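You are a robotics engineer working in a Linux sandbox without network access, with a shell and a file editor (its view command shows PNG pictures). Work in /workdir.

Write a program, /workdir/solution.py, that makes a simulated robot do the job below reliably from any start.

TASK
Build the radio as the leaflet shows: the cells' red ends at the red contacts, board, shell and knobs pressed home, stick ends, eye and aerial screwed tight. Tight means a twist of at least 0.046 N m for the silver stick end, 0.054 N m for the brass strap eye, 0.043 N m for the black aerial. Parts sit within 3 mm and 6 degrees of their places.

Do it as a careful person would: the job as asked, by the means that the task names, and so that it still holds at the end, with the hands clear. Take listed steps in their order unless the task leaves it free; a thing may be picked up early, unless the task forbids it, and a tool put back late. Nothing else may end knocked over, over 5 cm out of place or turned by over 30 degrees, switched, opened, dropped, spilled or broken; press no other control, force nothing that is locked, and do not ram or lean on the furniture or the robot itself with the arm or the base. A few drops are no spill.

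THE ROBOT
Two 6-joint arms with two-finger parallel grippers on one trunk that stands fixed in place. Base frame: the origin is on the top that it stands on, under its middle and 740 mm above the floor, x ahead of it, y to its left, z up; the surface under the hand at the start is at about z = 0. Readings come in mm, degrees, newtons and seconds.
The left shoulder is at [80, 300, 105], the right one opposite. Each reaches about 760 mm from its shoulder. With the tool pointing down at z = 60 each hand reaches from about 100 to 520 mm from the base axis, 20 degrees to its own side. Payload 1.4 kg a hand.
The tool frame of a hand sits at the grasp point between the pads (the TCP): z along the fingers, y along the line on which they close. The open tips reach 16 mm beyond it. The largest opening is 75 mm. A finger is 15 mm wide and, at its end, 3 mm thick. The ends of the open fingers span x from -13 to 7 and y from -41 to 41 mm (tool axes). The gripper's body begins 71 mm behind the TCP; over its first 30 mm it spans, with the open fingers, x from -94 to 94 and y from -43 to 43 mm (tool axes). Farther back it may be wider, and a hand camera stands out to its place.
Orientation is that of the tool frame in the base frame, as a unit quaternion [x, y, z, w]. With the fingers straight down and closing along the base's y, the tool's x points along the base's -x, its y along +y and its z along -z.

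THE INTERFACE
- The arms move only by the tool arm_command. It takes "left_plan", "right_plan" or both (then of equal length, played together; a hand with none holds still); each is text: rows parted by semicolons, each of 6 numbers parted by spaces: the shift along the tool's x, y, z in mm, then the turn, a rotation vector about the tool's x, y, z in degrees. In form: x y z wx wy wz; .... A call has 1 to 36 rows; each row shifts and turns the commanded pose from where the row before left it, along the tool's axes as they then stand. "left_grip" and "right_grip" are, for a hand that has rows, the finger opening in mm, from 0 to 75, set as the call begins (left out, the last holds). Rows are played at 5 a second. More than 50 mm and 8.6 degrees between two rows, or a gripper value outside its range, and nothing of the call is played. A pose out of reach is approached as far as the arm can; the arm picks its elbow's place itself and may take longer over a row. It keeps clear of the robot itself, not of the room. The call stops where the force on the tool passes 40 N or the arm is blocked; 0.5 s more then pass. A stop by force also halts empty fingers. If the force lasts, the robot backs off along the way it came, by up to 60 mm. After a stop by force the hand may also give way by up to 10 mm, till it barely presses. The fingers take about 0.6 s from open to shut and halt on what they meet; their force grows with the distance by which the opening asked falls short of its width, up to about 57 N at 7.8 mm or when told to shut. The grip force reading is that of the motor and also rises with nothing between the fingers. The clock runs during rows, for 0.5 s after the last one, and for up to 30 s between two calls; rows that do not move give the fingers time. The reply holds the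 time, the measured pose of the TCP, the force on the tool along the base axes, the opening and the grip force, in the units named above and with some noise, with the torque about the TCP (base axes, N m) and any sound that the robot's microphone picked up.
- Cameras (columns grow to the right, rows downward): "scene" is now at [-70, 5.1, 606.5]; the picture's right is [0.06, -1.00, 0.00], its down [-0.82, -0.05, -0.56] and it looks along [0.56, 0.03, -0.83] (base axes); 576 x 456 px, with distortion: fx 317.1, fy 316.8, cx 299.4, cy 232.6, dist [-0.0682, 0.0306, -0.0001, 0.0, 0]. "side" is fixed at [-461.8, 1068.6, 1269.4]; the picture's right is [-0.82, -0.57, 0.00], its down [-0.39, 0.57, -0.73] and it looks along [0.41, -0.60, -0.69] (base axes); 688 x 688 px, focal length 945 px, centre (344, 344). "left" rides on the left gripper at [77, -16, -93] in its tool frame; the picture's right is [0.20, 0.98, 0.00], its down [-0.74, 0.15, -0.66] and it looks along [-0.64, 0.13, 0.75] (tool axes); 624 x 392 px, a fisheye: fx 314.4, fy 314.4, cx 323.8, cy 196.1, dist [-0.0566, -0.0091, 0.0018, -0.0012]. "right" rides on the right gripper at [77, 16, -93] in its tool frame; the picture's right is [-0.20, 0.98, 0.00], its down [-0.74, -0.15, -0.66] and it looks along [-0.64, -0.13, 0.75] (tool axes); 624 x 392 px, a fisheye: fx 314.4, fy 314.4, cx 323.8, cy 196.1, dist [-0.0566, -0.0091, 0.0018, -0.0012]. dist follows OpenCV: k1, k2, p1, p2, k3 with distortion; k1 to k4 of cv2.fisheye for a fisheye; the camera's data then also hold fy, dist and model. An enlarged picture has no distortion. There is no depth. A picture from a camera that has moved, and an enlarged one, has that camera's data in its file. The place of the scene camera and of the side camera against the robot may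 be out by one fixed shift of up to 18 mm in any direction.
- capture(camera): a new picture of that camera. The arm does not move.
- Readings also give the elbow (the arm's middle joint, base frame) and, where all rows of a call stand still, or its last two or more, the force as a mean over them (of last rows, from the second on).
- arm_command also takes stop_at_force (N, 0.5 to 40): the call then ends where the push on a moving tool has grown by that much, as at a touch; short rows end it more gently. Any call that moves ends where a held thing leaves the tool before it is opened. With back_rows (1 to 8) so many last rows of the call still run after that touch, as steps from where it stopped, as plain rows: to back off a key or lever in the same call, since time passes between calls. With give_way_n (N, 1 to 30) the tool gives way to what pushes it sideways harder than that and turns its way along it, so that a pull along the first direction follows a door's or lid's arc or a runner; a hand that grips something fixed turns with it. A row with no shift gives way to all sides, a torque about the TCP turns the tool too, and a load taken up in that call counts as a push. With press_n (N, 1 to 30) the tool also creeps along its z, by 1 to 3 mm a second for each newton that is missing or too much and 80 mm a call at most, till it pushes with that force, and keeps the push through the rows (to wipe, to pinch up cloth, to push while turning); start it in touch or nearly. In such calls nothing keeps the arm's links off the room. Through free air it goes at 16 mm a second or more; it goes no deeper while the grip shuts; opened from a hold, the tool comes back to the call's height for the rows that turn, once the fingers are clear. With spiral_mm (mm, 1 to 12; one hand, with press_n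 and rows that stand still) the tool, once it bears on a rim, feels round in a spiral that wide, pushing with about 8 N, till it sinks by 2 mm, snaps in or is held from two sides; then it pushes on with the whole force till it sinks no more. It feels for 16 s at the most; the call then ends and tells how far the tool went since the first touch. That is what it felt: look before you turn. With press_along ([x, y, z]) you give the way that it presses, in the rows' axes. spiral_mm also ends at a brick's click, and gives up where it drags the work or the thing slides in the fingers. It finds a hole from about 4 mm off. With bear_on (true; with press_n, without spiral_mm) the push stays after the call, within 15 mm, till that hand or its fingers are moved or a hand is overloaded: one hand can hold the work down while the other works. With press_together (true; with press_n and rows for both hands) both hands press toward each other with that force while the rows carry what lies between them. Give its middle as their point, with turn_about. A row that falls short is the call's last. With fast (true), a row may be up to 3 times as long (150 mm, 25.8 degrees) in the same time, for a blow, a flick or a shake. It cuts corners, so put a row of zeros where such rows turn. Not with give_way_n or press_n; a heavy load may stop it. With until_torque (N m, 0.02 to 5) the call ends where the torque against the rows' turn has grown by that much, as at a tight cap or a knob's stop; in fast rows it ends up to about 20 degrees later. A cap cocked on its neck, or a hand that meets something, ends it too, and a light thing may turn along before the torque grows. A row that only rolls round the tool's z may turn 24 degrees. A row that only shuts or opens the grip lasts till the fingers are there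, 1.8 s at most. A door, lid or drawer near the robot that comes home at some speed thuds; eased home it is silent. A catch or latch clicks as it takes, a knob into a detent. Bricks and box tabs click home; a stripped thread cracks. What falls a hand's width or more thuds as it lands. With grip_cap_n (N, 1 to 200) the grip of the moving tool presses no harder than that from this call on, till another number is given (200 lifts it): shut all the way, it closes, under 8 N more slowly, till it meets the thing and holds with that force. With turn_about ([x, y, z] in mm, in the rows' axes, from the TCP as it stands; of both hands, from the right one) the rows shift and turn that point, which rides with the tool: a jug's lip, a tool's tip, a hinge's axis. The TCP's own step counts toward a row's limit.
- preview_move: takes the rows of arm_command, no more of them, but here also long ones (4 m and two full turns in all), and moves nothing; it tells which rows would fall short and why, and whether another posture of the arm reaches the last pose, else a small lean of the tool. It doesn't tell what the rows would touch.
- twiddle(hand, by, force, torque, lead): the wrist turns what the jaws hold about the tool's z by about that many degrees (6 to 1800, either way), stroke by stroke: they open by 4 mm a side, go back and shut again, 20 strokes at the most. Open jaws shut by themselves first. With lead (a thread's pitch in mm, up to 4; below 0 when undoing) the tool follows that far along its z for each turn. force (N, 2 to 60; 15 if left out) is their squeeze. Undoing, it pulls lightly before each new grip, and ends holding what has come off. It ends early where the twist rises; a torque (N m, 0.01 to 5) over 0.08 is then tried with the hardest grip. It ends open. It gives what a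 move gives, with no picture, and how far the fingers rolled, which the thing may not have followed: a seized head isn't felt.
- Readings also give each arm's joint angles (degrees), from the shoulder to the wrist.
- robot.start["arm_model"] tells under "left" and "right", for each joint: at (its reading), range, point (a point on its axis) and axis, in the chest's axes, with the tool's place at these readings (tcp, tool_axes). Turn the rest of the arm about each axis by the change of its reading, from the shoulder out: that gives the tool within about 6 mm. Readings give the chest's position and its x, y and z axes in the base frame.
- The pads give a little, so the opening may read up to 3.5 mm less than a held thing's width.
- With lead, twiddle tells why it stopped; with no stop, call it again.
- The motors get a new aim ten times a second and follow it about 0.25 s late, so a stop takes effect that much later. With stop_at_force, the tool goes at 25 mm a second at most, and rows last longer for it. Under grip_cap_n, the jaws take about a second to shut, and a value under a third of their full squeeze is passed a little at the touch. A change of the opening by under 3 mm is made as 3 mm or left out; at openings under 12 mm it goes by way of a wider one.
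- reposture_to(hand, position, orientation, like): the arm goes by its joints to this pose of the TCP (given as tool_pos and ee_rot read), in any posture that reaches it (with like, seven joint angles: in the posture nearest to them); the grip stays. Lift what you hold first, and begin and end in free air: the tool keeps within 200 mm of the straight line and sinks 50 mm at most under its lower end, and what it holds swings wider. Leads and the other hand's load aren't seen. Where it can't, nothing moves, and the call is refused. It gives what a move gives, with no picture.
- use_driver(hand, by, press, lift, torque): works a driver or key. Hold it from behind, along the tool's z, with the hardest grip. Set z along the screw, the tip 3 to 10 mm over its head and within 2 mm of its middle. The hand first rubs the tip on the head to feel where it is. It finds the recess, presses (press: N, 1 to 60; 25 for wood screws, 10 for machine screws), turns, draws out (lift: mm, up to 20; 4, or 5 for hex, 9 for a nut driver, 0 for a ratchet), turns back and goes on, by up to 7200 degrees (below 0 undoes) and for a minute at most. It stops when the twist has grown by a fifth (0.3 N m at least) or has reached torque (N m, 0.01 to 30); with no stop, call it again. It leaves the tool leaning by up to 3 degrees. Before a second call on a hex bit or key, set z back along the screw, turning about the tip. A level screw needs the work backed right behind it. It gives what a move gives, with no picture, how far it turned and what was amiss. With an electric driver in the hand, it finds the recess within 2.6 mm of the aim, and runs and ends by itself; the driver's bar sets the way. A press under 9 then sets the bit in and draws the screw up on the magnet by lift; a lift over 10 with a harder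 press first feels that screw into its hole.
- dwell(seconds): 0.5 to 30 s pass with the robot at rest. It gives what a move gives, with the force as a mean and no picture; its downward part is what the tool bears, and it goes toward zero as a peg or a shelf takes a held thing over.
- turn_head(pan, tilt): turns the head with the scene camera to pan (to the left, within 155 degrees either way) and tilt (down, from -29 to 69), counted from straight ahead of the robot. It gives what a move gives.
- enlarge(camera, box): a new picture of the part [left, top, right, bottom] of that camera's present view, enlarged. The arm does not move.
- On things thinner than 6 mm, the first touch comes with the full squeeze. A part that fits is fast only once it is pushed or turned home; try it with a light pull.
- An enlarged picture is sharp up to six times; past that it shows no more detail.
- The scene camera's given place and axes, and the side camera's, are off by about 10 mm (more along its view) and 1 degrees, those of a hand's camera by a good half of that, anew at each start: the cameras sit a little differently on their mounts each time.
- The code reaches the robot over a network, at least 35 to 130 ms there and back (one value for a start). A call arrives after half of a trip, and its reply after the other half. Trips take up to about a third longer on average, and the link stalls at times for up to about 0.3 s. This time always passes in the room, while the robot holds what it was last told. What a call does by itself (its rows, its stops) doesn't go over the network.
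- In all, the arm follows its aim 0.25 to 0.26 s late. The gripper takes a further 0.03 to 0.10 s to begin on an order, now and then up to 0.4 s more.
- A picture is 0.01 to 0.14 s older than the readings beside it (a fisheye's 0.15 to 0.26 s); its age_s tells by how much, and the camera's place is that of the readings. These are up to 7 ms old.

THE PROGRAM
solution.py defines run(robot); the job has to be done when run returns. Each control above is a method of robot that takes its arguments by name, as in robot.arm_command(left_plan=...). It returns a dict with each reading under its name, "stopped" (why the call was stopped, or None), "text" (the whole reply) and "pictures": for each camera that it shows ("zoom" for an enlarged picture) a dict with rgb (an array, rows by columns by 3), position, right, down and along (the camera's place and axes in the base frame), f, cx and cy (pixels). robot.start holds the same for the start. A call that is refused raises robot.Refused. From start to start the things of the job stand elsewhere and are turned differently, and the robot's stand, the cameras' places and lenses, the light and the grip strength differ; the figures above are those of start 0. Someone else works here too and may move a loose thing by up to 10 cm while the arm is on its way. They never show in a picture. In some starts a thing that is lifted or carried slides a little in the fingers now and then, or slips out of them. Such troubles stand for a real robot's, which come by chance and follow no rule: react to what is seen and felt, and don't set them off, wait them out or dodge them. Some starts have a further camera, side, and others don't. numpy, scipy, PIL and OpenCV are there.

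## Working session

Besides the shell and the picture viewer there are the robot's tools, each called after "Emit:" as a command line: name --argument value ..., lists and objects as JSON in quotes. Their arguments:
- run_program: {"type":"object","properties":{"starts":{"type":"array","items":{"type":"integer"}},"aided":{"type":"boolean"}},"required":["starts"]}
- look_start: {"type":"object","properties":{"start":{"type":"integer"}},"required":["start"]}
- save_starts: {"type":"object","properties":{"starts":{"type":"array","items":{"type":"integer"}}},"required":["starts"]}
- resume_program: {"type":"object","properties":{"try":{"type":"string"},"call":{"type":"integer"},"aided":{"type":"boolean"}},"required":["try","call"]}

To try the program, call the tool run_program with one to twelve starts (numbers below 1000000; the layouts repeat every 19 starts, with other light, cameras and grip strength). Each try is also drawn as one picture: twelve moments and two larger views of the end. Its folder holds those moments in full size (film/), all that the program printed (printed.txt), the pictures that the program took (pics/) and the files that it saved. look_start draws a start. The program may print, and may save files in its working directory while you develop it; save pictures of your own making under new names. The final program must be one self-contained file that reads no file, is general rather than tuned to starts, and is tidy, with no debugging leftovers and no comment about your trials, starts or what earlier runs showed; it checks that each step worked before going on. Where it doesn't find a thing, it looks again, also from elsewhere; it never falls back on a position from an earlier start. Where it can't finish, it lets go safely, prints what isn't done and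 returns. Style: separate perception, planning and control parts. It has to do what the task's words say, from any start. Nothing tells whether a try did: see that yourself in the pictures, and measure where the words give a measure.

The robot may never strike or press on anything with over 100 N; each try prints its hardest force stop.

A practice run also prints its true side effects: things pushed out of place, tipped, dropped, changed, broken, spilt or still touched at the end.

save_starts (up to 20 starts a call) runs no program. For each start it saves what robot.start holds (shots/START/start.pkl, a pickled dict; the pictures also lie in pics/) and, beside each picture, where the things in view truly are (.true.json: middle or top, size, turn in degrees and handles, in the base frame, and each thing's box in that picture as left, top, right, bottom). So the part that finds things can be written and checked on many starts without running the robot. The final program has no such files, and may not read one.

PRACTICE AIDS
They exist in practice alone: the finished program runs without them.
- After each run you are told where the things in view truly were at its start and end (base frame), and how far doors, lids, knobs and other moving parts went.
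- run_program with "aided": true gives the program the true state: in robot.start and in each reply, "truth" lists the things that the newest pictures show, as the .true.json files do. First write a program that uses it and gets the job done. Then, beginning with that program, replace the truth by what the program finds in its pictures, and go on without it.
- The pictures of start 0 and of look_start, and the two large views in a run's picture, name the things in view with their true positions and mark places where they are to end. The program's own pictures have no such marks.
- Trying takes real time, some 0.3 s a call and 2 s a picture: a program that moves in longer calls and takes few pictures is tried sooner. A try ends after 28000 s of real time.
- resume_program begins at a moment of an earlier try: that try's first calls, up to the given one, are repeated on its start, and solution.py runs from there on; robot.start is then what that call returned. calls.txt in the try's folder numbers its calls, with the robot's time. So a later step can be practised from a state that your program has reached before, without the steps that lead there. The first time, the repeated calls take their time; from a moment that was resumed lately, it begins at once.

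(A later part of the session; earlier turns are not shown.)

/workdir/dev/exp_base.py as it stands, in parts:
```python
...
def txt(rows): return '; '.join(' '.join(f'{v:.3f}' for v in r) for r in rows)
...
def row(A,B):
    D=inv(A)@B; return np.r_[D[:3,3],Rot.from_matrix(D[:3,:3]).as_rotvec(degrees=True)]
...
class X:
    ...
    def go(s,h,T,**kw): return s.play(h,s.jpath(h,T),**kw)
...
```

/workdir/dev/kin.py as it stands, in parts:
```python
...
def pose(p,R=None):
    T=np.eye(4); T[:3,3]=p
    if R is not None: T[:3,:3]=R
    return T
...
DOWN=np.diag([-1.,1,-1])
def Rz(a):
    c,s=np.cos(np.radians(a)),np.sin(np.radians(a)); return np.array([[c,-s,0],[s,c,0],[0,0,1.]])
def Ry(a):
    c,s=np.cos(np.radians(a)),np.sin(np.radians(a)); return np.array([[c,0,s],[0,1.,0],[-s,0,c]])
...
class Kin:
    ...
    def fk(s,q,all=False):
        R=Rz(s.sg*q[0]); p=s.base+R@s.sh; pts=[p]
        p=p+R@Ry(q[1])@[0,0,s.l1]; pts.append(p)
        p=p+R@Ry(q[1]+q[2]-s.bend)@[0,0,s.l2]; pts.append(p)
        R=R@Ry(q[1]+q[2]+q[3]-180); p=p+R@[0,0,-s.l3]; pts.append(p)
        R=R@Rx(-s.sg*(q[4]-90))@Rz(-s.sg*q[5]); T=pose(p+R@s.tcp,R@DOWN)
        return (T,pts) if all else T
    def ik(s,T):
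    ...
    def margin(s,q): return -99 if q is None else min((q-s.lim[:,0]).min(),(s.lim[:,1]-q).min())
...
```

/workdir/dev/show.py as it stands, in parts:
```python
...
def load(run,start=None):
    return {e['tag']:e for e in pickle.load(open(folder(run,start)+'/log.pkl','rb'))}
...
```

```bash
cd /workdir; cat dev/kin.py dev/exp_base.py dev/e4.py dev/lib.py dev/show.py; cat tmp/t8.py tmp/u8.py tmp/u5.py
```

```text
import numpy as np
from scipy.spatial.transform import Rotation as Rot
def pose(p,R=None):
    T=np.eye(4); T[:3,3]=p
    if R is not None: T[:3,:3]=R
    return T
def read_pose(r,h): return pose(r[h+'_tool_pos'],Rot.from_quat(r[h+'_ee_rot']).as_matrix())
DOWN=np.diag([-1.,1,-1])
def Rz(a):
    c,s=np.cos(np.radians(a)),np.sin(np.radians(a)); return np.array([[c,-s,0],[s,c,0],[0,0,1.]])
def Ry(a):
    c,s=np.cos(np.radians(a)),np.sin(np.radians(a)); return np.array([[c,0,s],[0,1.,0],[-s,0,c]])
def Rx(a):
    c,s=np.cos(np.radians(a)),np.sin(np.radians(a)); return np.array([[1.,0,0],[0,c,-s],[0,s,c]])
def inv(T): return pose(-T[:3,:3].T@T[:3,3],T[:3,:3].T)
class Kin:
    def __init__(s,h):
        s.sg=1 if h=='right' else -1
        s.base=np.array([60.,-300.*s.sg,0]); s.sh=np.array([20.,0,105]); s.l1=264.; s.l2=252.24; s.bend=13.76; s.l3=74.; s.tcp=np.array([-44.,0,-166.3])
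        s.lim=np.array([[-148,173],[-88,118],[2,175],[-88,88],[2,178],[-118,118.]])
    def fk(s,q,all=False):
        R=Rz(s.sg*q[0]); p=s.base+R@s.sh; pts=[p]
        p=p+R@Ry(q[1])@[0,0,s.l1]; pts.append(p)
        p=p+R@Ry(q[1]+q[2]-s.bend)@[0,0,s.l2]; pts.append(p)
        R=R@Ry(q[1]+q[2]+q[3]-180); p=p+R@[0,0,-s.l3]; pts.append(p)
        R=R@Rx(-s.sg*(q[4]-90))@Rz(-s.sg*q[5]); T=pose(p+R@s.tcp,R@DOWN)
        return (T,pts) if all else T
    def ik(s,T):
        R=T[:3,:3]@DOWN; W=T[:3,3]-R@s.tcp-s.base
        psi=np.degrees(np.arctan2(W[1],W[0])); M=Rz(-psi)@R
        a=np.degrees(np.arcsin(np.clip(-M[1,2],-1,1))); ph=np.degrees(np.arctan2(M[0,2],M[2,2])); ro=np.degrees(np.arctan2(M[1,0],M[1,1]))
        P=Rz(-psi)@W+Ry(ph)@[0,0,s.l3]-s.sh; d=np.hypot(P[0],P[2])
        c=(d*d-s.l1**2-s.l2**2)/(2*s.l1*s.l2)
        if abs(c)>1: return None
        e=np.arccos(c); q2=np.degrees(np.arctan2(P[0],P[2])-np.arctan2(s.l2*np.sin(e),s.l1+s.l2*np.cos(e))); q4=np.degrees(e)+s.bend
        return np.array([s.sg*psi,q2,q4,ph+180-q2-q4,90-s.sg*a,-s.sg*ro])
    def margin(s,q): return -99 if q is None else min((q-s.lim[:,0]).min(),(s.lim[:,1]-q).min())
def q6(r,h): return np.delete(np.array(r[h+'_joint angles']),2)
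import time, pickle, os
def txt(rows): return '; '.join(' '.join(f'{v:.3f}' for v in r) for r in rows)
def err(A,B):
    return np.round(B[:3,3]-A[:3,3],2), np.round(Rot.from_matrix(B[:3,:3]@A[:3,:3].T).as_rotvec(degrees=True),2)
def row(A,B):
    D=inv(A)@B; return np.r_[D[:3,3],Rot.from_matrix(D[:3,:3]).as_rotvec(degrees=True)]
def line(A,B,step=40,turn=8):
    d=B[:3,3]-A[:3,3]; rv=Rot.from_matrix(A[:3,:3].T@B[:3,:3]).as_rotvec()
    n=max(1,int(np.ceil(np.linalg.norm(d)/step)),int(np.ceil(np.degrees(np.linalg.norm(rv))/turn)))
    return [pose(A[:3,3]+d*i/n,A[:3,:3]@Rot.from_rotvec(rv*i/n).as_matrix()) for i in range(1,n+1)]
class X:
    def __init__(s,robot):
        s.r=robot; s.last=robot.start; H=('left','right'); s.cmd={h:read_pose(robot.start,h) for h in H}; s.log=[]; s.k={h:Kin(h) for h in H}
        s.lens={c:{k:v for k,v in p.items() if k!='rgb'} for c,p in robot.start['pictures'].items()}
        s.mount={h:inv(s.k[h].fk(q6(robot.start,h)))@Cam(s.lens[h]).T for h in H}; s.verbose=True
    def jpath(s,h,T):
        k=s.k[h]; a=k.ik(s.cmd[h]); b=k.ik(T); assert k.margin(b)>0,(b,T)
        for n in range(1,200):
            P=[s.cmd[h]]+[k.fk(a+(b-a)*i/n) for i in range(1,n+1)]; R=np.array([row(P[i],P[i+1]) for i in range(n)])
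            if np.linalg.norm(R[:,:3],axis=1).max()<45 and np.linalg.norm(R[:,3:],axis=1).max()<8.3: return P[1:]
    def play(s,h,P,grip=None,hold=0,**kw):
        P=[s.cmd[h]]+P; rows=[row(P[i],P[i+1]) for i in range(len(P)-1)]+[np.zeros(6)]*hold; T=P[-1]
        while rows:
            a={h+'_plan':txt(rows[:36])}; rows=rows[36:]
            if grip is not None: a[h+'_grip']=grip
            r=s.r.arm_command(**a,**kw)
        s.cmd[h]=T; s.last=r; e=err(T,read_pose(r,h))
        extra=[l for l in r['text'].split('\n') if not l.startswith(('t:','left_','right_','chest','head pan','left joints allow','right joints allow'))]
        if s.verbose or extra: print(h,'go',np.round(T[:3,3]),'err',*e,'F',r[h+'_force'],'w',r[h+'_width'],r[h+'_gripper_force'],'t',r['t'],r['stopped'] or '',extra or '')
        if r['stopped'] or np.linalg.norm(e[0])>8 or np.linalg.norm(e[1])>4: s.cmd[h]=read_pose(r,h)
        return r
    def go(s,h,T,**kw): return s.play(h,s.jpath(h,T),**kw)
    def lin(s,h,T,step=40,**kw): return s.play(h,line(s.cmd[h],T,step),**kw)
    def cam(s,c):
        return Cam(s.lens[c],read_pose(s.last,c)@s.mount[c]) if c in s.mount else Cam(s.lens[c])
    def keep(s,tag,r,cam):
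        p=dict(r['pictures'][cam]); s.log.append(dict(tag=tag,pic=p,truth=r.get('truth'),read={k:v for k,v in s.last.items() if k not in('pictures','text')}))
    def cap(s,tag,c): s.keep(tag,s.r.capture(camera=c),c)
    def zoom(s,tag,c,P,rad):
        P=np.array(P,float); C=s.cam(c); uv=C.proj(P); r=rad*C.f/np.linalg.norm(P-C.T[:3,3])
        W,H={'scene':(576,456),'side':(688,688)}.get(c,(624,392))
        bx=[int(max(0,uv[0]-r)),int(max(0,uv[1]-r)),int(min(W,uv[0]+r)),int(min(H,uv[1]+r))]
        try: s.keep(tag,s.r.enlarge(camera=c,box=bx),'zoom'); s.log[-1]['box']=bx; s.log[-1]['cam']=c
        except s.r.Refused as e: print('refused',bx,e)
    def save(s,name='log.pkl'): pickle.dump(s.log,open(name,'wb'))
def run(robot):
    t0=time.time(); x=X(robot); x.verbose=False
    def park(h): x.go(h,x.k[h].fk(np.array([0,-35,95,45,90,0.])))
    park('left'); park('right')
    x.cap('scene','scene'); tr=x.log[-1]['truth']
    a=[t for t in tr if 'aerial' in t['name']][0]['centre']; J=np.array([a[0]-155,a[1]+150,8.])
    for i,(dx,dy) in enumerate([(dx,dy) for dx in(-70,150) for dy in(420,140,-140,-420)]): x.zoom(f'S{i}','scene',J+[dx,dy,0],180)
    x.zoom('SJ','scene',J,150)
    for h in ('left','right'):
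        k=x.k[h]
        x.go(h,k.fk(np.array([0,0,100,70,90,0.])))
        def look(P,z,tag,rad,prefer):
            best=None
            for tilt in (0,10,20,30):
                out=P[:2]-k.base[:2]; out=np.r_[out/np.linalg.norm(out),0]; Rt=Rot.from_rotvec(np.cross(out,[0,0,1])*tilt,degrees=True).as_matrix()
                for yaw in range(-180,180,15):
                    R=Rt@Rz(yaw)@DOWN; T=pose(P-R[:,2]*z,R); q=k.ik(T)
                    if k.margin(q)<3: continue
                    Tq,pts=k.fk(q,True); c=(T@x.mount[h])[:3,3]
                    if min(pts[3][1]-60,c[1])<J[1]-570 or max(pts[3][0]+30,c[0])>J[0]+330: continue
                    cost=tilt*3+abs(q[5]-prefer)
                    if best is None or cost<best[0]: best=cost,T
            if best is None: print('no view',tag); return
            x.go(h,best[1]); x.zoom(tag,h,P,rad)
        for i,pref in enumerate((-90,0,90)):
            look(J+[0,0,10]+([0,-70,0] if h=='right' else [0,0,0]),105,f'J{h}{i}',170,pref)
        for i,t in enumerate(tr):
            P=np.array(t['centre'])
            if (P[1]>J[1]-90)!=(h=='left'): continue
            big='shell' in t['name']
            look(P,120 if big else 118-P[2],f'P{i}',170 if big else 62,(i*37)%140-70)
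        x.go(h,k.fk(np.array([0,0,100,70,90,0.]))); park(h)
    x.save(); print('real',time.time()-t0,t0%10000,time.time()%10000)
import glob,sys,os
sys.path.insert(0,'/workdir/dev')
for _f in sorted(glob.glob('/workdir/src/*.py')): exec(compile(open(_f).read(),_f,'exec'))
from show import load,tile
np.set_printoptions(precision=2,suppress=True,linewidth=170)
def overlay(pic,items,gain=1.4,up=1,hiders=()):
    im=np.clip(255*(pic.rgb/255.)**(1/gain),0,255).astype(np.uint8)
    if up!=1: im=cv2.resize(im,None,fx=up,fy=up,interpolation=cv2.INTER_CUBIC)
    for k,(sh,T) in enumerate(items):
        o=Outline(pic,sh,T,hiders,limit=9000)
        for p in o.pixels: cv2.circle(im,tuple(np.round(((p+.5)*up-.5)*16).astype(int)),10,[(255,0,255),(0,255,255),(255,255,0),(255,0,0)][k%4],-1,cv2.LINE_AA,4)
    return im
def rectify(pic,T,z,half=(100,90),res=8,centre=(0,0)):
    u=np.arange(-half[0]*res,half[0]*res)/res+centre[0]; v=-np.arange(-half[1]*res,half[1]*res)/res+centre[1]
    U,V=np.meshgrid(u,v); px=pic.project(apply(T,np.stack([U,V,U*0+z],-1)))
    return pic.sample(pic.rgb,px)
def grid(im,half,res,centre=(0,0),step=10,gain=1.5):
    im=np.clip(255*(im/255.)**(1/gain),0,255).astype(np.uint8); o=im.copy()
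    for a in range(-200,201,step):
        x=int((a-centre[0]+half[0])*res); y=int((half[1]-a+centre[1])*res)
        cv2.line(o,(x,0),(x,9999),(255,255,0),1); cv2.line(o,(0,y),(9999,y),(255,255,0),1)
    o=cv2.addWeighted(im,.75,o,.25,0)
    for a in range(-200,201,step):
        x=int((a-centre[0]+half[0])*res); y=int((half[1]-a+centre[1])*res)
        cv2.putText(o,str(a),(x+1,12),0,.4,(255,255,255)); cv2.putText(o,str(a),(1,y-2),0,.4,(255,255,255))
    return o
def bundle(pics,poses,model,p,free,hiders=None,group=None,reaches=(2,1.5,1,.7,.5),sig=1.0,prior=None,verbose=True,args=None,priors=None,exp=None):
    """joint fit of shape parameters and one pose per picture"""
    p=dict(p); p0=dict(p); poses=list(poses); n=len(free); exp=exp or list(poses); args=args or [()]*len(pics); group=group or list(range(len(pics)))
    for reach in reaches:
        M={a:(model(p,*a),[model({**p,k:p[k]+1e-3},*a) for k in free]) for a in set(args)}
        outs=[]; S=[]
        for i,pic in enumerate(pics):
            sh,pert=M[args[i]]; T=poses[group[i]]; o=Outline(pic,sh,T,hiders[i] if hiders else (),limit=3000).search(reach); eye=apply(inverse(T),pic.eye); outs.append(o)
            base=sh.edges_from(eye)[0]; D=[]
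            for q in pert:
                e=q.edges_from(eye)[0]; D.append((e-base)[o.chosen]/1e-3 if e.shape==base.shape else 0*o.points)
            S.append(np.array(D))
        dp=np.zeros(n); P0=[o.points.copy() for o in outs]
        for spread in reach*np.array([.5,.35,.25,.2,.15,.15]):
            N=n+6*len(poses); H=np.zeros((N,N)); g=np.zeros(N)
            H[:n,:n]=np.eye(n)/sig**2; g[:n]=-(np.array([p[k]-p0[k] for k in free])+dp)/sig**2
            for i,o in enumerate(outs):
                Si=S[i]; o.points=P0[i]+np.tensordot(dp,Si,1); i=group[i]; m,J=o.misses(poses[i]); v=o.votes(m,spread); v/=v.sum(1,keepdims=True)+.25; v*=(o.spacing/5/o.blur(max(spread/2,.12))**2)[:,None]
                JJ=np.c_[np.einsum('knj,nj->nk',Si,J[:,:3]),J]; ix=np.r_[np.arange(n),n+6*i+np.arange(6)]
                H[np.ix_(ix,ix)]+=(JJ.T*v.sum(1))@JJ; g[ix]+=JJ.T@(v*m).sum(1)
                Pr=(priors[i] if priors else belief(exp[i],*(prior or (8,4))))/group.count(i); H[np.ix_(ix[n:],ix[n:])]+=Pr; g[ix[n:]]-=Pr@step_between(exp[i],poses[i])
            d=np.linalg.solve(H,g); dp+=d[:n]; poses=[stepped(T,d[n+6*i:n+6*i+6]) for i,T in enumerate(poses)]
        for k,v in zip(free,dp): p[k]+=v
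    sd=np.sqrt(np.diag(np.linalg.inv(H)))[:n]
    if verbose:
        print('  '.join(f'{k}={p[k]:.2f}({s:.2f})' for k,s in zip(free,sd)))
        print('support',np.array([o.votes(o.misses(T)[0],.25).max(1).mean() for o,T in zip(outs,[poses[g] for g in group])]))
    return p,poses
def kind_named(name): return [k for k in LEAFLET_ORDER if k.name in name][0]
def crop(pic,items,size=300,gain=1.4,pad=.58,centre=None,r=None,hiders=()):
    if centre is None:
        px=pic.project(apply(items[0][1],items[0][0].corners())); c=(px.min(0)+px.max(0))/2; r=np.ptp(px,axis=0).max()*pad
    else: c=pic.project(centre); r=r*pic.scale(centre)
    k=size/2/r; im=np.clip(255*(pic.rgb/255.)**(1/gain),0,255).astype(np.uint8)
    out=cv2.warpAffine(im,np.array([[k,0,size/2-k*c[0]],[0,k,size/2-k*c[1]]]),(size,size),flags=cv2.INTER_CUBIC)
    for j,(sh,T) in enumerate(items):
        o=Outline(pic,sh,T,hiders,limit=9000)
        for p in (o.pixels-c)*k+size/2: cv2.circle(out,tuple(np.round(p*16).astype(int)),7,[(255,0,255),(0,255,255),(255,255,0)][j%3],-1,cv2.LINE_AA,4)
    return out
def label(im,text):
    for i,t in enumerate(text.split('\n')): cv2.putText(im,t,(2,12+13*i),0,.42,(0,0,0),3); cv2.putText(im,t,(2,12+13*i),0,.42,(255,255,0))
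    return im
import pickle,cv2,numpy as np,sys,glob
def folder(run,start=None): return glob.glob(f'/workdir/runs/{int(run):03d}_start{"*" if start is None else start}')[0]
def load(run,start=None):
    return {e['tag']:e for e in pickle.load(open(folder(run,start)+'/log.pkl','rb'))}
def tile(ims,cols,out='/workdir/tmp/a.png',size=None,gain=1.0):
    ims=[np.clip(255*(i/255.)**(1/gain),0,255).astype(np.uint8) for i in ims]
    if size: ims=[cv2.resize(i,None,fx=size/max(i.shape[:2]),fy=size/max(i.shape[:2]),interpolation=cv2.INTER_AREA) for i in ims]
    H=max(i.shape[0] for i in ims); W=max(i.shape[1] for i in ims); rows=-(-len(ims)//cols)
    o=np.zeros((rows*H,cols*W,3),np.uint8)
    for k,i in enumerate(ims): o[k//cols*H:k//cols*H+i.shape[0],k%cols*W:k%cols*W+i.shape[1]]=i
    cv2.imwrite(out,o[...,::-1])
exec(open('/workdir/dev/lib.py').read())
import pickle, kin
from scipy.optimize import least_squares
L=load(8); P=pickle.load(open('tmp/w8.pkl','rb'))
TJ=pose([310,190,8],rot_z(-90)); h='left'; k=kin.Kin(h); D=[]
for t,(T,s) in P.items():
    if s<.6 or (t[0]=='H' and t!='H0+'): continue
    C=camera_pose(L[t]['pic']); Ct=TJ@inverse(T)@C; F=read=kin.read_pose(L[t]['read'],h); q=k.ik(F); M=inverse(F)@C
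    D.append((t,q,Ct,M))
M=D[0][3].copy(); M[:3,3]=np.mean([d[3][:3,3] for d in D],0); print(M, np.array([step_between(M,d[3]) for d in D]).std(0))
def frames(q):
    R=rot_z(k.sg*q[0]); p=k.base+R@k.sh; ax=[(k.base,Z*k.sg),(p,R@Y)]
    p=p+R@rot_y(q[1])@[0,0,k.l1]; ax.append((p,R@Y))
    p=p+R@rot_y(q[1]+q[2]-k.bend)@[0,0,k.l2]; ax.append((p,R@Y))
    R=R@rot_y(q[1]+q[2]+q[3]-180); p=p+R@[0,0,-k.l3]; ax.append((p,-k.sg*R@X))
    R=R@rot_x(-k.sg*(q[4]-90)); ax.append((p,-k.sg*R@Z)); R=R@rot_z(-k.sg*q[5])
    return ax,pose(p+R@k.tcp,R@DOWN)
def grav(q):
    ax,T=frames(q); ms=[(1,1.3,(ax[1][0]+ax[2][0])/2),(2,1.0,(ax[2][0]+ax[3][0])/2),(3,.5,ax[3][0]),(4,.4,ax[4][0]),(5,.7,apply(T,[-40,0,-100]))]
    return np.array([sum(a@np.cross(c-p,[0,0,-9.81e-3*m]) for j,m,c in ms if j>=i) for i,(p,a) in enumerate(ax)])
def J(q):
    ax,T=frames(q); return np.array([np.r_[T[:3,:3].T@np.radians(np.cross(a,T[:3,3]-p)),T[:3,:3].T@a] for p,a in ax]).T,T
def run(name,feat,prior):
    A=[];b=[]
    for t,q,Ct,_ in D:
        Jq,T=J(q); e=step_between(T,Ct@inverse(M)); Rt=T[:3,:3].T
        base=np.block([[Rt,np.array([Rt@np.radians(np.cross(a,T[:3,3]-TJ[:3,3])) for a in np.eye(3)]).T],[np.zeros((3,3)),Rt]])
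        A.append(np.c_[np.eye(6),base,Jq@feat(q)]); b.append(e)
    A=np.array(A); b=np.array(b); w=np.array([1,1,1,4,4,4.])/.4
    pr=np.r_[[5]*3,[1]*3,20,20,20,1,1,.01,prior]
    Aw=(A*w[:,None]).reshape(-1,A.shape[2]); H=Aw.T@Aw+np.diag(1/pr**2); x=np.linalg.solve(H,Aw.T@(b*w).ravel()); r=b-A@x
    print(name,'rms',r.std(0),'\n  mount',x[:6],"base",x[6:12],"rest",x[12:]); return r
I=np.eye(6)
run('offs',lambda q:I,[2]*6)
run('offs+grav',lambda q:np.c_[I,np.diag(grav(q))],[2]*6+[1]*6)
r=run('offs+grav+sign',lambda q:np.c_[I,np.diag(grav(q)),np.diag(np.tanh(grav(q)/.03))],[2]*6+[1]*6+[.5]*6)
run('offs+grav+gain',lambda q:np.c_[I,np.diag(grav(q)),np.diag((q-[20,20,80,80,90,0])/100)],[2]*6+[1]*6+[1]*6)
run('offs+grav+sin',lambda q:np.c_[I,np.diag(grav(q)),np.diag(np.sin(np.radians(q))),np.diag(np.cos(np.radians(q)))],[2]*6+[1]*18)
for d,e in zip(D,r): print(d[0],d[1].round(),grav(d[1]),e)
exec(open('/workdir/dev/lib.py').read())
import pickle,time
from multiprocessing import Pool
res=pickle.load(open('tmp/partposes.pkl','rb')); cal=pickle.load(open('tmp/scenecal.pkl','rb'))
def job(s):
    L=load(9,s); TJ,Tc=cal[s]; out=[]; TJ=shifted(TJ,[15,0,0]); ground=HeightMap([(MAT,TJ)])
    for k,key,T0,sup,t in res:
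        if key[:2]!=(9,s) or k not in sys.argv[1:] and len(sys.argv)>1: continue
        K=kind_named(t['name']); pic=Picture(L[key[2]]['pic']); c=np.array(t['centre'])
        pic.T=shifted(pic.T,c-apply(T0,K.middle)); t0=time.time()
        g=locate(pic,K,c+[4,-5,0],15,ground); dt=time.time()-t0
        out.append((k,s,g.score,g.lead,dt,label(crop(pic,[(K.shape,g.T)],size=150),f'{s} {g.score:.2f} {g.lead:.2f}')))
    return out
R=sorted(sum(Pool(2).map(job,list(cal)),[]),key=lambda r:r[0])
for k in sorted({r[0] for r in R}):
    a=np.array([r[2:5] for r in R if r[0]==k]); print(k,'score',np.sort(a[:,0])[:6],'lead',np.sort(a[:,1])[:6],'t',a[:,2].mean().round(2))
tile([r[5] for r in R if r[0] in('end','knob','eye') or r[2]<.55 or r[3]<.1],12)
exec(open('/workdir/dev/lib.py').read())
import pickle, kin
def mount(e,h): return inverse(kin.read_pose(e['read'],h))@camera_pose(e['pic'])
def finger(p,w):
    s=Shape(1.5)
    for k in(-1,1):
        m=lambda x,y,z: np.array([x,k*(y+w/2+p['y0']),z])
        xf=lambda z: p['xf']+p['xs']*(16-z)/66
        toe=lambda z: p['toe']*max(0,-z)/50
        A=m(xf(16),0,16); B=m(xf(16),p['yt'],16); K=m(xf(p['zk']),p['yk'],p['zk']); K2=m(xf(-40),p['y2'],-40); C=m(p['xb'],0,p['zb']); D=m(p['xd'],p['toe']*.2,-10); E=m(p['xe'],p['toe']*.6,-30)
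        I=m(xf(0),0,0); I2=m(xf(-40),toe(-40),-40)
        s.line(A,B); s.line(B,K); s.line(K,K2); s.line(A,C); s.line(C,D); s.line(D,E); s.line(A,I); s.line(I,I2)
        s.solid([A,B,C,C+[0,k*1,0],K,I,D]); s.solid([K,K2,I2,I,D,E])
    return s
p=dict(y0=0,xf=6,xs=0,toe=2,yt=2.5,zk=-7,yk=7,y2=20,xb=-4,zb=16,xd=-20,xe=-37)
pics=[];group=[];args=[];exp=[];priors=[];poses=[]
def add(L,tags,h,M=None):
    M0=mount(L[tags[0]],h) if M is None else M; g=len(exp); ps=[Picture(L[t]['pic'],M0) for t in tags]; ws=[round(L[t]['read'][h+'_width']*2)/2 for t in tags]
    best=None
    for d in itertools.product((-4,0,4),(-3,3),(-4,0,4)):
        f=fit_shape(ps[:1],finger(p,ws[0]),pose(d),belief(np.eye(4),5,1),reaches=(4,2,1),expected=np.eye(4))
        if best is None or f.support>best.support: best=f
    pics.extend(ps); group.extend([g]*len(ps)); args.extend((w,) for w in ws); exp.append(np.eye(4)); poses.append(best.T)
    priors.append(belief(np.eye(4),4,.5) if M is None else belief(np.eye(4),(.3,.3,2),.15))
L6=load(6); L8=load(8)
add(L6,['F75','F45','F20','F0'],'left')
M9=pose([-2.6,1.44,6.0],turn([-.15,.06,-.5]))@pose([77.2,-16.14,-93.16],mount(L8['H0+'],'left')[:3,:3])
add(L8,['H0+','W1','W5','W9'],'left',M9)
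for s in (22,30,36,25,45,31,33,24):
    L=load(9,s)
    for h in('left','right'): add(L,[f'J{h}{i}' for i in range(3) if f'J{h}{i}' in L],h)
p,poses=bundle(pics,poses,finger,p,list(p),group=group,args=args,priors=priors,exp=exp,reaches=(2,1.5,1,.7,.5,.5),sig=2)
print(np.array([step_between(np.eye(4),T) for T in poses])); pickle.dump(p,open('tmp/finger.pkl','wb'))
tile([overlay(pics[i],[(finger(p,*args[i]),poses[group[i]])],gain=1.8)[200:] for i in (1,3,4,8,12,17)],3)
```

View /workdir/start0/pics/000_scene.png

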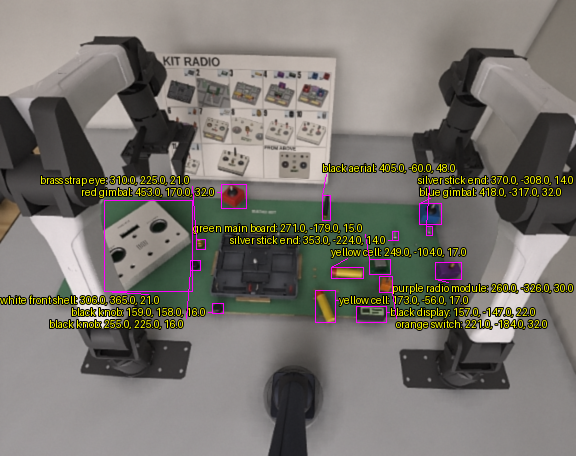

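```bash
cd /workdir; ls shots/0 shots/0/pics; python - <<'E'
import json,glob
for s in range(19):
    T={}
    for f in sorted(glob.glob(f'shots/{s}/pics/*.true.json')):
        d=json.load(open(f)); d=d if isinstance(d,list) else d.get('things',d)
        for t in d: T[(t['name'],tuple(t['centre']))]=t
    if s==0: print(list(T.values())[0])
    a=[t for t in T.values() if 'aerial' in t['name']][0]['centre']
    print(s,'jig',a[0]-140,a[1]+150,' | '.join(f"{t['name'].split()[-1][:4]} {t['centre'][0]:.0f},{t['centre'][1]:.0f}"+(f" t{t['tilt']:.0f}" if t.get('tilt',0)>3 else '') for t in sorted(T.values(),key=lambda t:t['name'].split()[-1]) if 'aerial' not in t['name']))
E
```

```text
shots/0:
pics
start.pkl

shots/0/pics:
000_left.json
000_left.png
000_left.true.json
000_right.json
000_right.png
000_right.true.json
000_scene.json
000_scene.png
000_scene.true.json
000_side.json
000_side.png
000_side.true.json
{'name': 'yellow cell', 'centre': [173.0, -56.0, 17.0], 'size': [65.0, 18.0, 18.0], 'yaw': 21.0, 'tilt': 9, 'foot_top_z': [6.0, 27.0], 'box': [392, 356, 427, 371]}
0 jig 265.0 90.0 boar 271,-179 | cell 173,-56 t9 | cell 249,-104 t36 | disp 157,-147 | end 353,-224 t90 | end 370,-308 t90 | eye 310,225 | gimb 453,170 | gimb 418,-317 | knob 159,158 | knob 255,225 | modu 260,-326 | shel 306,365 | swit 159,-356 t90 | swit 221,-184
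1 jig 315.0 140.0 boar 310,-110 | cell 155,31 t90 | cell 300,-10 | disp 207,-37 | end 405,-140 t90 | end 336,-212 t90 | eye 379,261 t90 | gimb 466,267 | gimb 378,-274 | knob 212,252 | knob 280,282 | modu 231,-278 | shel 255,448 | swit 347,-175 | swit 359,-113
2 jig 265.0 140.0 boar 252,-123 | cell 200,-10 | cell 250,-10 | disp 297,-273 | end 334,-194 t90 | end 385,-253 t90 | eye 377,316 t90 | gimb 408,238 | gimb 391,-183 | knob 216,257 | knob 248,316 | modu 186,-227 | shel 232,501 | swit 167,-32 | swit 354,-101
3 jig 265.0 190.0 boar 250,-32 | cell 200,40 | cell 250,40 | disp 172,-44 | end 390,-99 t90 | end 305,-244 t90 | eye 377,337 t90 | gimb 391,91 | gimb 394,-186 | knob 159,329 | knob 255,325 | modu 167,-166 | shel 336,537 | swit 297,-34 | swit 170,-262 t90
4 jig 315.0 40.0 boar 310,-210 | cell 154,-24 t54 | cell 300,-110 | disp 484,-222 | end 397,-245 t90 | end 413,-323 t90 | eye 436,219 t90 | gimb 483,0 | gimb 223,-358 | knob 250,175 | knob 302,193 | modu 307,-375 | shel 322,383 | swit 444,-377 | swit 474,-311
5 jig 265.0 90.0 boar 260,-186 | cell 160,-69 t9 | cell 250,-60 | disp 397,-189 | end 343,-229 t90 | end 375,-257 t90 | eye 357,273 t90 | gimb 438,116 | gimb 139,-232 t11 | knob 143,235 t90 | knob 255,225 | modu 305,-300 | shel 301,451 | swit 208,-316 | swit 326,-149
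6 jig 265.0 90.0 boar 224,-143 | cell 65,-14 t126 | cell 250,-60 | disp 392,-217 | end 319,-205 t90 | end 297,-261 t90 | eye 310,225 | gimb 425,57 | gimb 410,-306 | knob 137,256 t90 | knob 196,227 | modu 142,-108 t15 | shel 264,350 | swit 216,-300 | swit 349,-292
7 jig 315.0 40.0 boar 288,-204 | cell 250,-110 | cell 270,-96 t108 | disp 466,-349 | end 409,-298 t90 | end 335,-363 t90 | eye 330,152 t90 | gimb 442,88 | gimb 418,-234 | knob 196,171 | knob 284,175 | modu 483,-184 | shel 268,391 | swit 237,-357 | swit 173,-273 t90
8 jig 315.0 140.0 boar 283,-99 | cell 217,-20 t9 | cell 300,-10 | disp 458,-93 | end 381,-194 t90 | end 388,-259 t90 | eye 394,303 t90 | gimb 504,156 | gimb 250,-197 | knob 268,328 | knob 305,275 | modu 336,-276 | shel 325,504 | swit 469,-214 | swit 212,-115
9 jig 315.0 190.0 boar 310,-35 | cell 250,40 | cell 300,40 | disp 421,-41 | end 345,-134 t90 | end 329,-245 t90 | eye 355,347 t90 | gimb 495,146 | gimb 490,-100 | knob 233,353 | knob 305,366 | modu 267,-224 | shel 310,553 | swit 350,-196 | swit 424,-121
10 jig 315.0 140.0 boar 316,-101 | cell 203,-4 t17 | cell 300,-10 | disp 214,-81 | end 422,-194 t90 | end 346,-247 t90 | eye 406,307 t90 | gimb 493,146 | gimb 463,-90 | knob 260,261 | knob 305,275 | modu 244,-176 | shel 365,455 | swit 298,-156 | swit 200,-304 t90
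11 jig 315.0 190.0 boar 310,-60 | cell 250,40 | cell 300,40 | disp 245,-149 | end 430,-87 t90 | end 414,-144 t90 | eye 430,286 t90 | gimb 454,130 | gimb 359,-239 t15 | knob 245,333 | knob 310,345 | modu 223,-229 | shel 313,511 | swit 430,-36 | swit 469,-205
12 jig 265.0 90.0 boar 260,-160 | cell 200,-60 | cell 250,-60 | disp 235,-325 | end 330,-220 | end 310,-265 t90 | eye 298,250 t90 | gimb 446,-19 | gimb 415,-289 | knob 132,270 t90 | knob 229,307 | modu 156,-42 | shel 267,447 | swit 485,-149 t90 | swit 340,-170
13 jig 315.0 140.0 boar 283,-130 | cell 206,-16 t9 | cell 323,-87 t63 | disp 225,-115 | end 352,-169 t90 | end 348,-254 t90 | eye 362,321 t90 | gimb 483,160 | gimb 452,-193 | knob 244,332 | knob 305,275 | modu 215,-217 | shel 314,473 | swit 296,-276 | swit 422,-327 t90
14 jig 315.0 140.0 boar 286,-125 | cell 161,16 t9 | cell 300,-10 | disp 238,-92 | end 415,-180 t90 | end 440,-277 t90 | eye 429,225 t90 | gimb 435,122 | gimb 324,-223 | knob 216,299 | knob 305,275 | modu 193,-209 t16 | shel 388,415 | swit 550,-137 t90 | swit 227,-261
15 jig 265.0 190.0 boar 266,-41 | cell 200,40 | cell 250,40 | disp 336,-98 | end 383,-151 t90 | end 290,-212 t90 | eye 292,373 t90 | gimb 413,152 | gimb 444,-89 | knob 200,325 | knob 219,361 | modu 142,-217 t15 | shel 304,541 | swit 319,-54 | swit 164,34
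16 jig 315.0 140.0 boar 319,-92 | cell 250,-10 | cell 300,-10 | disp 208,-151 | end 364,-136 t90 | end 351,-254 t90 | eye 387,289 t90 | gimb 504,10 | gimb 246,-294 t13 | knob 196,242 | knob 298,313 | modu 477,-128 | shel 278,473 | swit 260,-185 | swit 419,-181
17 jig 315.0 140.0 boar 310,-110 | cell 226,0 t7 | cell 300,-10 | disp 215,-261 | end 352,-140 t90 | end 406,-294 t180 | eye 360,275 | gimb 475,114 | gimb 463,-202 | knob 245,265 | knob 288,270 | modu 444,-138 | shel 298,432 | swit 391,-252 | swit 213,-145
18 jig 265.0 90.0 boar 260,-160 | cell 169,-43 t9 | cell 250,-60 | disp 212,-259 | end 367,-187 t90 | end 326,-229 t90 | eye 371,183 t90 | gimb 391,39 | gimb 425,-182 | knob 136,184 t86 | knob 254,211 | modu 351,-309 | shel 301,364 | swit 158,-111 | swit 126,-289 t90
```

```bash
cd /workdir; cat runs/009_start22/calls.txt | head -20; python - <<'E'
import pickle
L=pickle.load(open('runs/009_start22/log.pkl','rb'))
print([e['tag'] for e in L])
for t in L[0]['truth']: print(t)
s=pickle.load(open('shots/0/start.pkl','rb')); print(s.keys()); print(s['text'][:3000])
E
```

```text
1 2.4 s arm_command
2 5.0 s arm_command
3 5.0 s capture
4 5.1 s enlarge
5 5.1 s enlarge
6 5.2 s enlarge
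7 5.2 s enlarge
8 5.3 s enlarge
9 5.3 s enlarge
10 5.4 s enlarge
11 5.5 s enlarge
12 5.5 s enlarge
13 7.7 s arm_command
14 11.7 s arm_command
15 11.7 s enlarge
16 14.9 s arm_command
17 14.9 s enlarge
18 18.1 s arm_command
19 18.4 s enlarge
20 21.2 s arm_command
['scene', 'S0', 'S1', 'S2', 'S3', 'S4', 'S5', 'S6', 'S7', 'SJ', 'Jleft0', 'Jleft1', 'Jleft2', 'P9', 'P11', 'P13', 'P14', 'Jright0', 'Jright1', 'Jright2', 'P0', 'P1', 'P2', 'P3', 'P4', 'P5', 'P6', 'P7', 'P8', 'P10', 'P12', 'P15']
{'name': 'yellow cell', 'centre': [200.0, 40.0, 17.0], 'size': [65.0, 18.0, 18.0], 'yaw': -90.0, 'tilt': 2, 'foot_top_z': [8.0, 26.0]}
{'name': 'yellow cell', 'centre': [250.0, 40.0, 17.0], 'size': [65.0, 18.0, 18.0], 'yaw': -90.0, 'tilt': 2, 'foot_top_z': [8.0, 26.0]}
{'name': 'black display', 'centre': [172.0, -44.0, 22.0], 'size': [54.0, 20.0, 28.0], 'yaw': 47.0, 'tilt': 0, 'foot_top_z': [8.0, 36.0]}
{'name': 'purple radio module', 'centre': [167.0, -166.0, 30.0], 'size': [44.0, 26.0, 43.0], 'yaw': -36.0, 'tilt': 0, 'foot_top_z': [8.0, 51.0]}
{'name': 'red gimbal', 'centre': [391.0, 91.0, 32.0], 'size': [42.0, 42.0, 47.0], 'yaw': 101.0, 'tilt': 0, 'foot_top_z': [8.0, 55.0]}
{'name': 'orange switch', 'centre': [297.0, -34.0, 32.0], 'size': [16.0, 20.0, 48.0], 'yaw': -150.0, 'tilt': 0, 'foot_top_z': [8.0, 56.0]}
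{'name': 'blue gimbal', 'centre': [394.0, -186.0, 32.0], 'size': [42.0, 42.0, 47.0], 'yaw': 54.0, 'tilt': 0, 'foot_top_z': [8.0, 55.0]}
{'name': 'orange switch', 'centre': [170.0, -262.0, 10.0], 'size': [16.0, 20.0, 48.0], 'yaw': -9.0, 'tilt': 90, 'foot_top_z': [0.0, 20.0]}
{'name': 'green main board', 'centre': [250.0, -32.0, 15.0], 'size': [42.0, 32.0, 14.0], 'yaw': -108.0, 'tilt': 0, 'foot_top_z': [8.0, 22.0]}
{'name': 'white front shell', 'centre': [336.0, 537.0, 21.0], 'size': [180.0, 156.0, 25.0], 'yaw': -89.0, 'tilt': 0, 'foot_top_z': [8.0, 33.0]}
{'name': 'silver stick end', 'centre': [390.0, -99.0, 14.0], 'size': [12.0, 12.0, 20.0], 'yaw': 70.0, 'tilt': 90, 'foot_top_z': [8.0, 20.0]}
{'name': 'black knob', 'centre': [159.0, 329.0, 16.0], 'size': [17.0, 17.0, 16.0], 'yaw': -117.0, 'tilt': 0, 'foot_top_z': [8.0, 24.0]}
{'name': 'silver stick end', 'centre': [305.0, -244.0, 6.0], 'size': [12.0, 12.0, 20.0], 'yaw': -50.0, 'tilt': 90, 'foot_top_z': [-2.0, 14.0]}
{'name': 'black knob', 'centre': [255.0, 325.0, 16.0], 'size': [17.0, 17.0, 16.0], 'yaw': -90.0, 'tilt': 0, 'foot_top_z': [8.0, 24.0]}
{'name': 'brass strap eye', 'centre': [377.0, 337.0, 16.0], 'size': [17.0, 16.0, 25.0], 'yaw': -10.0, 'tilt': 90, 'foot_top_z': [8.0, 24.0]}
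{'name': 'black aerial', 'centre': [405.0, 40.0, 48.0], 'size': [14.0, 14.0, 79.0], 'yaw': -90.0, 'tilt': 0, 'foot_top_z': [8.0, 87.0]}
dict_keys(['stopped', 'text', 't', 'left_tool_pos', 'left_ee_rot', 'left_force', 'left_torque', 'left_width', 'left_gripper_force', 'left_joint angles', 'left_elbow', 'right_tool_pos', 'right_ee_rot', 'right_force', 'right_torque', 'right_width', 'right_gripper_force', 'right_joint angles', 'right_elbow', 'chest position', 'chest axes', 'head pan, tilt', 'pictures', 'arm_model'])
t: 0.0
left_tool_pos: [398.6, 297.4, 132.0]
left_ee_rot: [-0.003, 1.0, -0.003, 0.003]
left_force: [-0.1, -1.0, 0.3]
left_torque: [0.0, -0.02, 0.01]
left_width: 74.9
left_gripper_force: 0.1
left_joint angles: [0.2, 24.8, 0.0, 72.6, 82.3, 89.7, 0.5]
left_elbow: [191.0, 299.0, 345.1]
right_tool_pos: [397.9, -297.6, 131.1]
right_ee_rot: [0.002, 1.0, 0.003, 0.0]
right_force: [-0.2, -0.1, -0.1]
right_torque: [-0.03, 0.02, 0.0]
right_width: 74.9
right_gripper_force: 0.0
right_joint angles: [0.2, 24.9, 0.0, 72.8, 82.3, 89.7, 0.4]
right_elbow: [190.8, -299.9, 344.9]
chest position: [-0.0, 0.1, 104.9]
chest axes: [[1.0, 0.0, 0.0], [0.0, 1.0, 0.0], [0.0, 0.0, 1.0]]
head pan, tilt: [3.3, 55.7]
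```

```bash
cd /workdir; python tmp/t8.py | head -14; cat > dev/e5.py <<'E'
def run(robot):
    t0=time.time(); x=X(robot); x.verbose=False; rng=np.random.default_rng(0); out=[]
    x.go('right',x.k['right'].fk(np.array([0,-35,95,45,90,0.])))
    h='left'; k=x.k[h]
    x.go(h,pose([260,260,100],DOWN))
    def sample(kind):
        while True:
            if kind==0:
                r=rng.uniform(60,200); a=np.radians(rng.uniform(-80,40)); P=np.array([60+r*np.cos(a),300+r*np.sin(a),rng.uniform(20,140)])
            else:
                r=rng.uniform(60,220); a=np.radians(rng.uniform(-30,90)); P=np.array([r*np.cos(a),r*np.sin(a),rng.uniform(20,140)])
            R=Rz(rng.uniform(-180,180))@Ry(rng.choice([0,0,20,-20,40,-40]))@DOWN; T=pose(P,R)
            if k.margin(k.ik(T))>3: return T
    for i in range(500):
        T=sample(i%5//3); a=k.ik(x.cmd[h]); b=k.ik(T); P=[x.cmd[h]]+[k.fk(a+(b-a)*j/4) for j in range(1,5)]
        try: t=robot.preview_move(left_plan=txt([row(P[j],P[j+1]) for j in range(4)]))
        except robot.Refused as e: t=dict(text='REFUSED '+str(e))
        out.append((T,b,t['text']))
        if i==0: print(t.keys())
    pickle.dump(out,open('prev.pkl','wb')); print(time.time()-t0)
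E
cat dev/kin.py dev/cam.py dev/exp_base.py dev/e5.py > solution.py
```

```text
[[  0.2   -0.74  -0.64  77.2 ]
 [  0.98   0.15   0.13 -16.14]
 [  0.    -0.66   0.75 -93.16]
 [  0.     0.     0.     1.  ]] [0.5  0.3  0.28 0.04 0.05 0.05]
offs rms [0.61 0.45 0.31 0.14 0.11 0.12] 
  mount [-2.63  1.45  5.36 -0.18  0.06 -0.5 ] base [-9.37  0.6  -2.55  0.18 -0.33 -0.  ] rest [ 0.39 -0.02 -0.36 -0.77  1.33  1.8 ]
offs+grav rms [0.56 0.39 0.25 0.12 0.11 0.12] 
  mount [-2.58  1.44  6.3  -0.15  0.06 -0.5 ] base [-8.71  0.29  0.32  0.14 -0.47 -0.  ] rest [ 0.39 -0.2   0.45 -1.08  1.32  1.81  0.    0.03 -0.08  0.6   0.42  0.26]
offs+grav+sign rms [0.55 0.36 0.25 0.12 0.1  0.11] 
  mount [-2.57  1.43  6.29 -0.15  0.07 -0.5 ] base [-8.81  0.44  0.06  0.16 -0.45 -0.  ] rest [ 0.39 -0.17  0.27 -1.04  1.31  1.82  0.    0.03 -0.06  0.35  0.11  0.02  0.   -0.01  0.02  0.07  0.04  0.18]
offs+grav+gain rms [0.54 0.38 0.26 0.12 0.1  0.1 ] 
  mount [-2.59  1.41  5.91 -0.15  0.06 -0.5 ] base [-8.42  0.16  1.13  0.15 -0.43 -0.  ] rest [ 0.38  0.24  0.88 -1.41  1.33  1.82  0.   -0.04 -0.07  0.7   0.15  0.2   0.09  0.79 -0.36 -0.01 -0.12 -0.08]
offs+grav+sin rms [0.51 0.36 0.24 0.11 0.1  0.09] 
  mount [-2.56  1.46  5.99 -0.15  0.06 -0.5 ] base [-8.53  0.21  1.08  0.15 -0.42 -0.  ] rest [ 1.05 -0.23  1.27 -3.15  1.41  1.81  0.   -0.04 -0.07  0.7   0.04  0.24 -0.31  0.48 -0.5   1.68 -0.08 -0.09 -0.6   0.35  0.32  0.63  0.13  0.03]
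```

Emit:
run_program --starts '[4]' --aided true

```text
start 4: the program ran to its end; ended at 29 s after 502 calls; force stops 0; side effects: none; picture: runs/010_start4/film.png
truly, at the start (base frame, mm): yellow cell middle [154.0, -24.0, 9.0], turned -108.0 degrees; yellow cell middle [300.0, -110.0, 17.0], turned -90.0 degrees; black display middle [484.0, -222.0, 22.0], turned -62.0 degrees; purple radio module middle [307.0, -375.0, 30.0], turned -103.0 degrees; red gimbal middle [483.0, 0.0, 32.0], turned 103.0 degrees; orange switch middle [444.0, -377.0, 32.0], turned -159.0 degrees; blue gimbal middle [223.0, -358.0, 32.0], turned 156.0 degrees; orange switch middle [474.0, -311.0, 32.0], turned -30.0 degrees; green main board middle [310.0, -210.0, 15.0], turned -90.0 degrees; white front shell middle [322.0, 383.0, 21.0], turned 45.0 degrees; silver stick end middle [397.0, -245.0, 14.0], turned -160.0 degrees; black knob middle [250.0, 175.0, 16.0], turned -90.0 degrees; silver stick end middle [413.0, -323.0, 14.0], turned -104.0 degrees; black knob middle [302.0, 193.0, 16.0], turned 83.0 degrees; brass strap eye middle [436.0, 219.0, 16.0], turned -29.0 degrees; black aerial middle [455.0, -110.0, 48.0], turned -90.0 degrees
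truly, at the end (base frame, mm): yellow cell middle [154.0, -24.0, 9.0], turned -108.0 degrees; yellow cell middle [300.0, -110.0, 17.0], turned -90.0 degrees; black display middle [484.0, -222.0, 22.0], turned -62.0 degrees; purple radio module middle [307.0, -375.0, 30.0], turned -103.0 degrees; red gimbal middle [483.0, 0.0, 32.0], turned 103.0 degrees; orange switch middle [444.0, -377.0, 32.0], turned -159.0 degrees; blue gimbal middle [223.0, -358.0, 32.0], turned 156.0 degrees; orange switch middle [474.0, -311.0, 32.0], turned -30.0 degrees; green main board middle [310.0, -210.0, 15.0], turned -90.0 degrees; white front shell middle [322.0, 383.0, 21.0], turned 45.0 degrees; silver stick end middle [397.0, -245.0, 14.0], turned -160.0 degrees; black knob middle [250.0, 175.0, 16.0], turned -90.0 degrees; silver stick end middle [413.0, -323.0, 14.0], turned -104.0 degrees; black knob middle [302.0, 193.0, 16.0], turned 83.0 degrees; brass strap eye middle [436.0, 219.0, 16.0], turned -29.0 degrees; black aerial middle [455.0, -110.0, 48.0], turned -90.0 degrees
dict_keys(['stopped', 'text', 'left hand would fall short', 'truth', 'pictures'])
128.75659799575806
```

```bash
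cd /workdir; python - <<'E'
import pickle,re,collections,numpy as np
o=pickle.load(open('runs/010_start4/prev.pkl','rb'))
c=collections.Counter(); ex={}
for T,q,t in o:
    k=re.sub(r'[-\d.]+','#',t); c[k]+=1; ex[k]=t
for k,n in c.most_common(8): print(n,ex[k][:900],'\n')
E
```

```text
302 every row is in reach 

82 left hand would fall short: row 4 (row 4: the arm would meet the robot's body; short by 43.0 mm and 12.0 degrees; no clear posture reaches the last pose from here; it does with the tool turned by [-11.0, 2.0, -10.0] degrees about the base axes) 

38 left hand would fall short: row 4 (row 4: the arm would meet the robot's body; short by 21.0 mm and 31.0 degrees; no clear posture reaches the last pose from here) 

38 left hand would fall short: row 3, 4 (row 3: the arm would meet the robot's body; short by 20.0 mm and 16.0 degrees; no clear posture reaches the last pose from here) 

22 left hand would fall short: row 3, 4 (row 3: the arm would meet the robot's body; short by 3.0 mm and 1.0 degrees; no clear posture reaches the last pose from here; it does with the tool turned by [4.0, 30.0, 0.0] degrees about the base axes) 

13 left hand would fall short: row 2, 3, 4 (row 2: the arm would meet the robot's body; short by 7.0 mm and 3.0 degrees; no clear posture reaches the last pose from here) 

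3 left hand would fall short: row 3, 4 (row 3: the arm would meet the robot's body; short by 35.0 mm and 19.0 degrees; another posture of the arm reaches the last pose) 

2 left hand would fall short: row 4 (row 4: the arm would meet the robot's body; short by 81.0 mm and 49.0 degrees; another posture of the arm reaches the last pose) 
```

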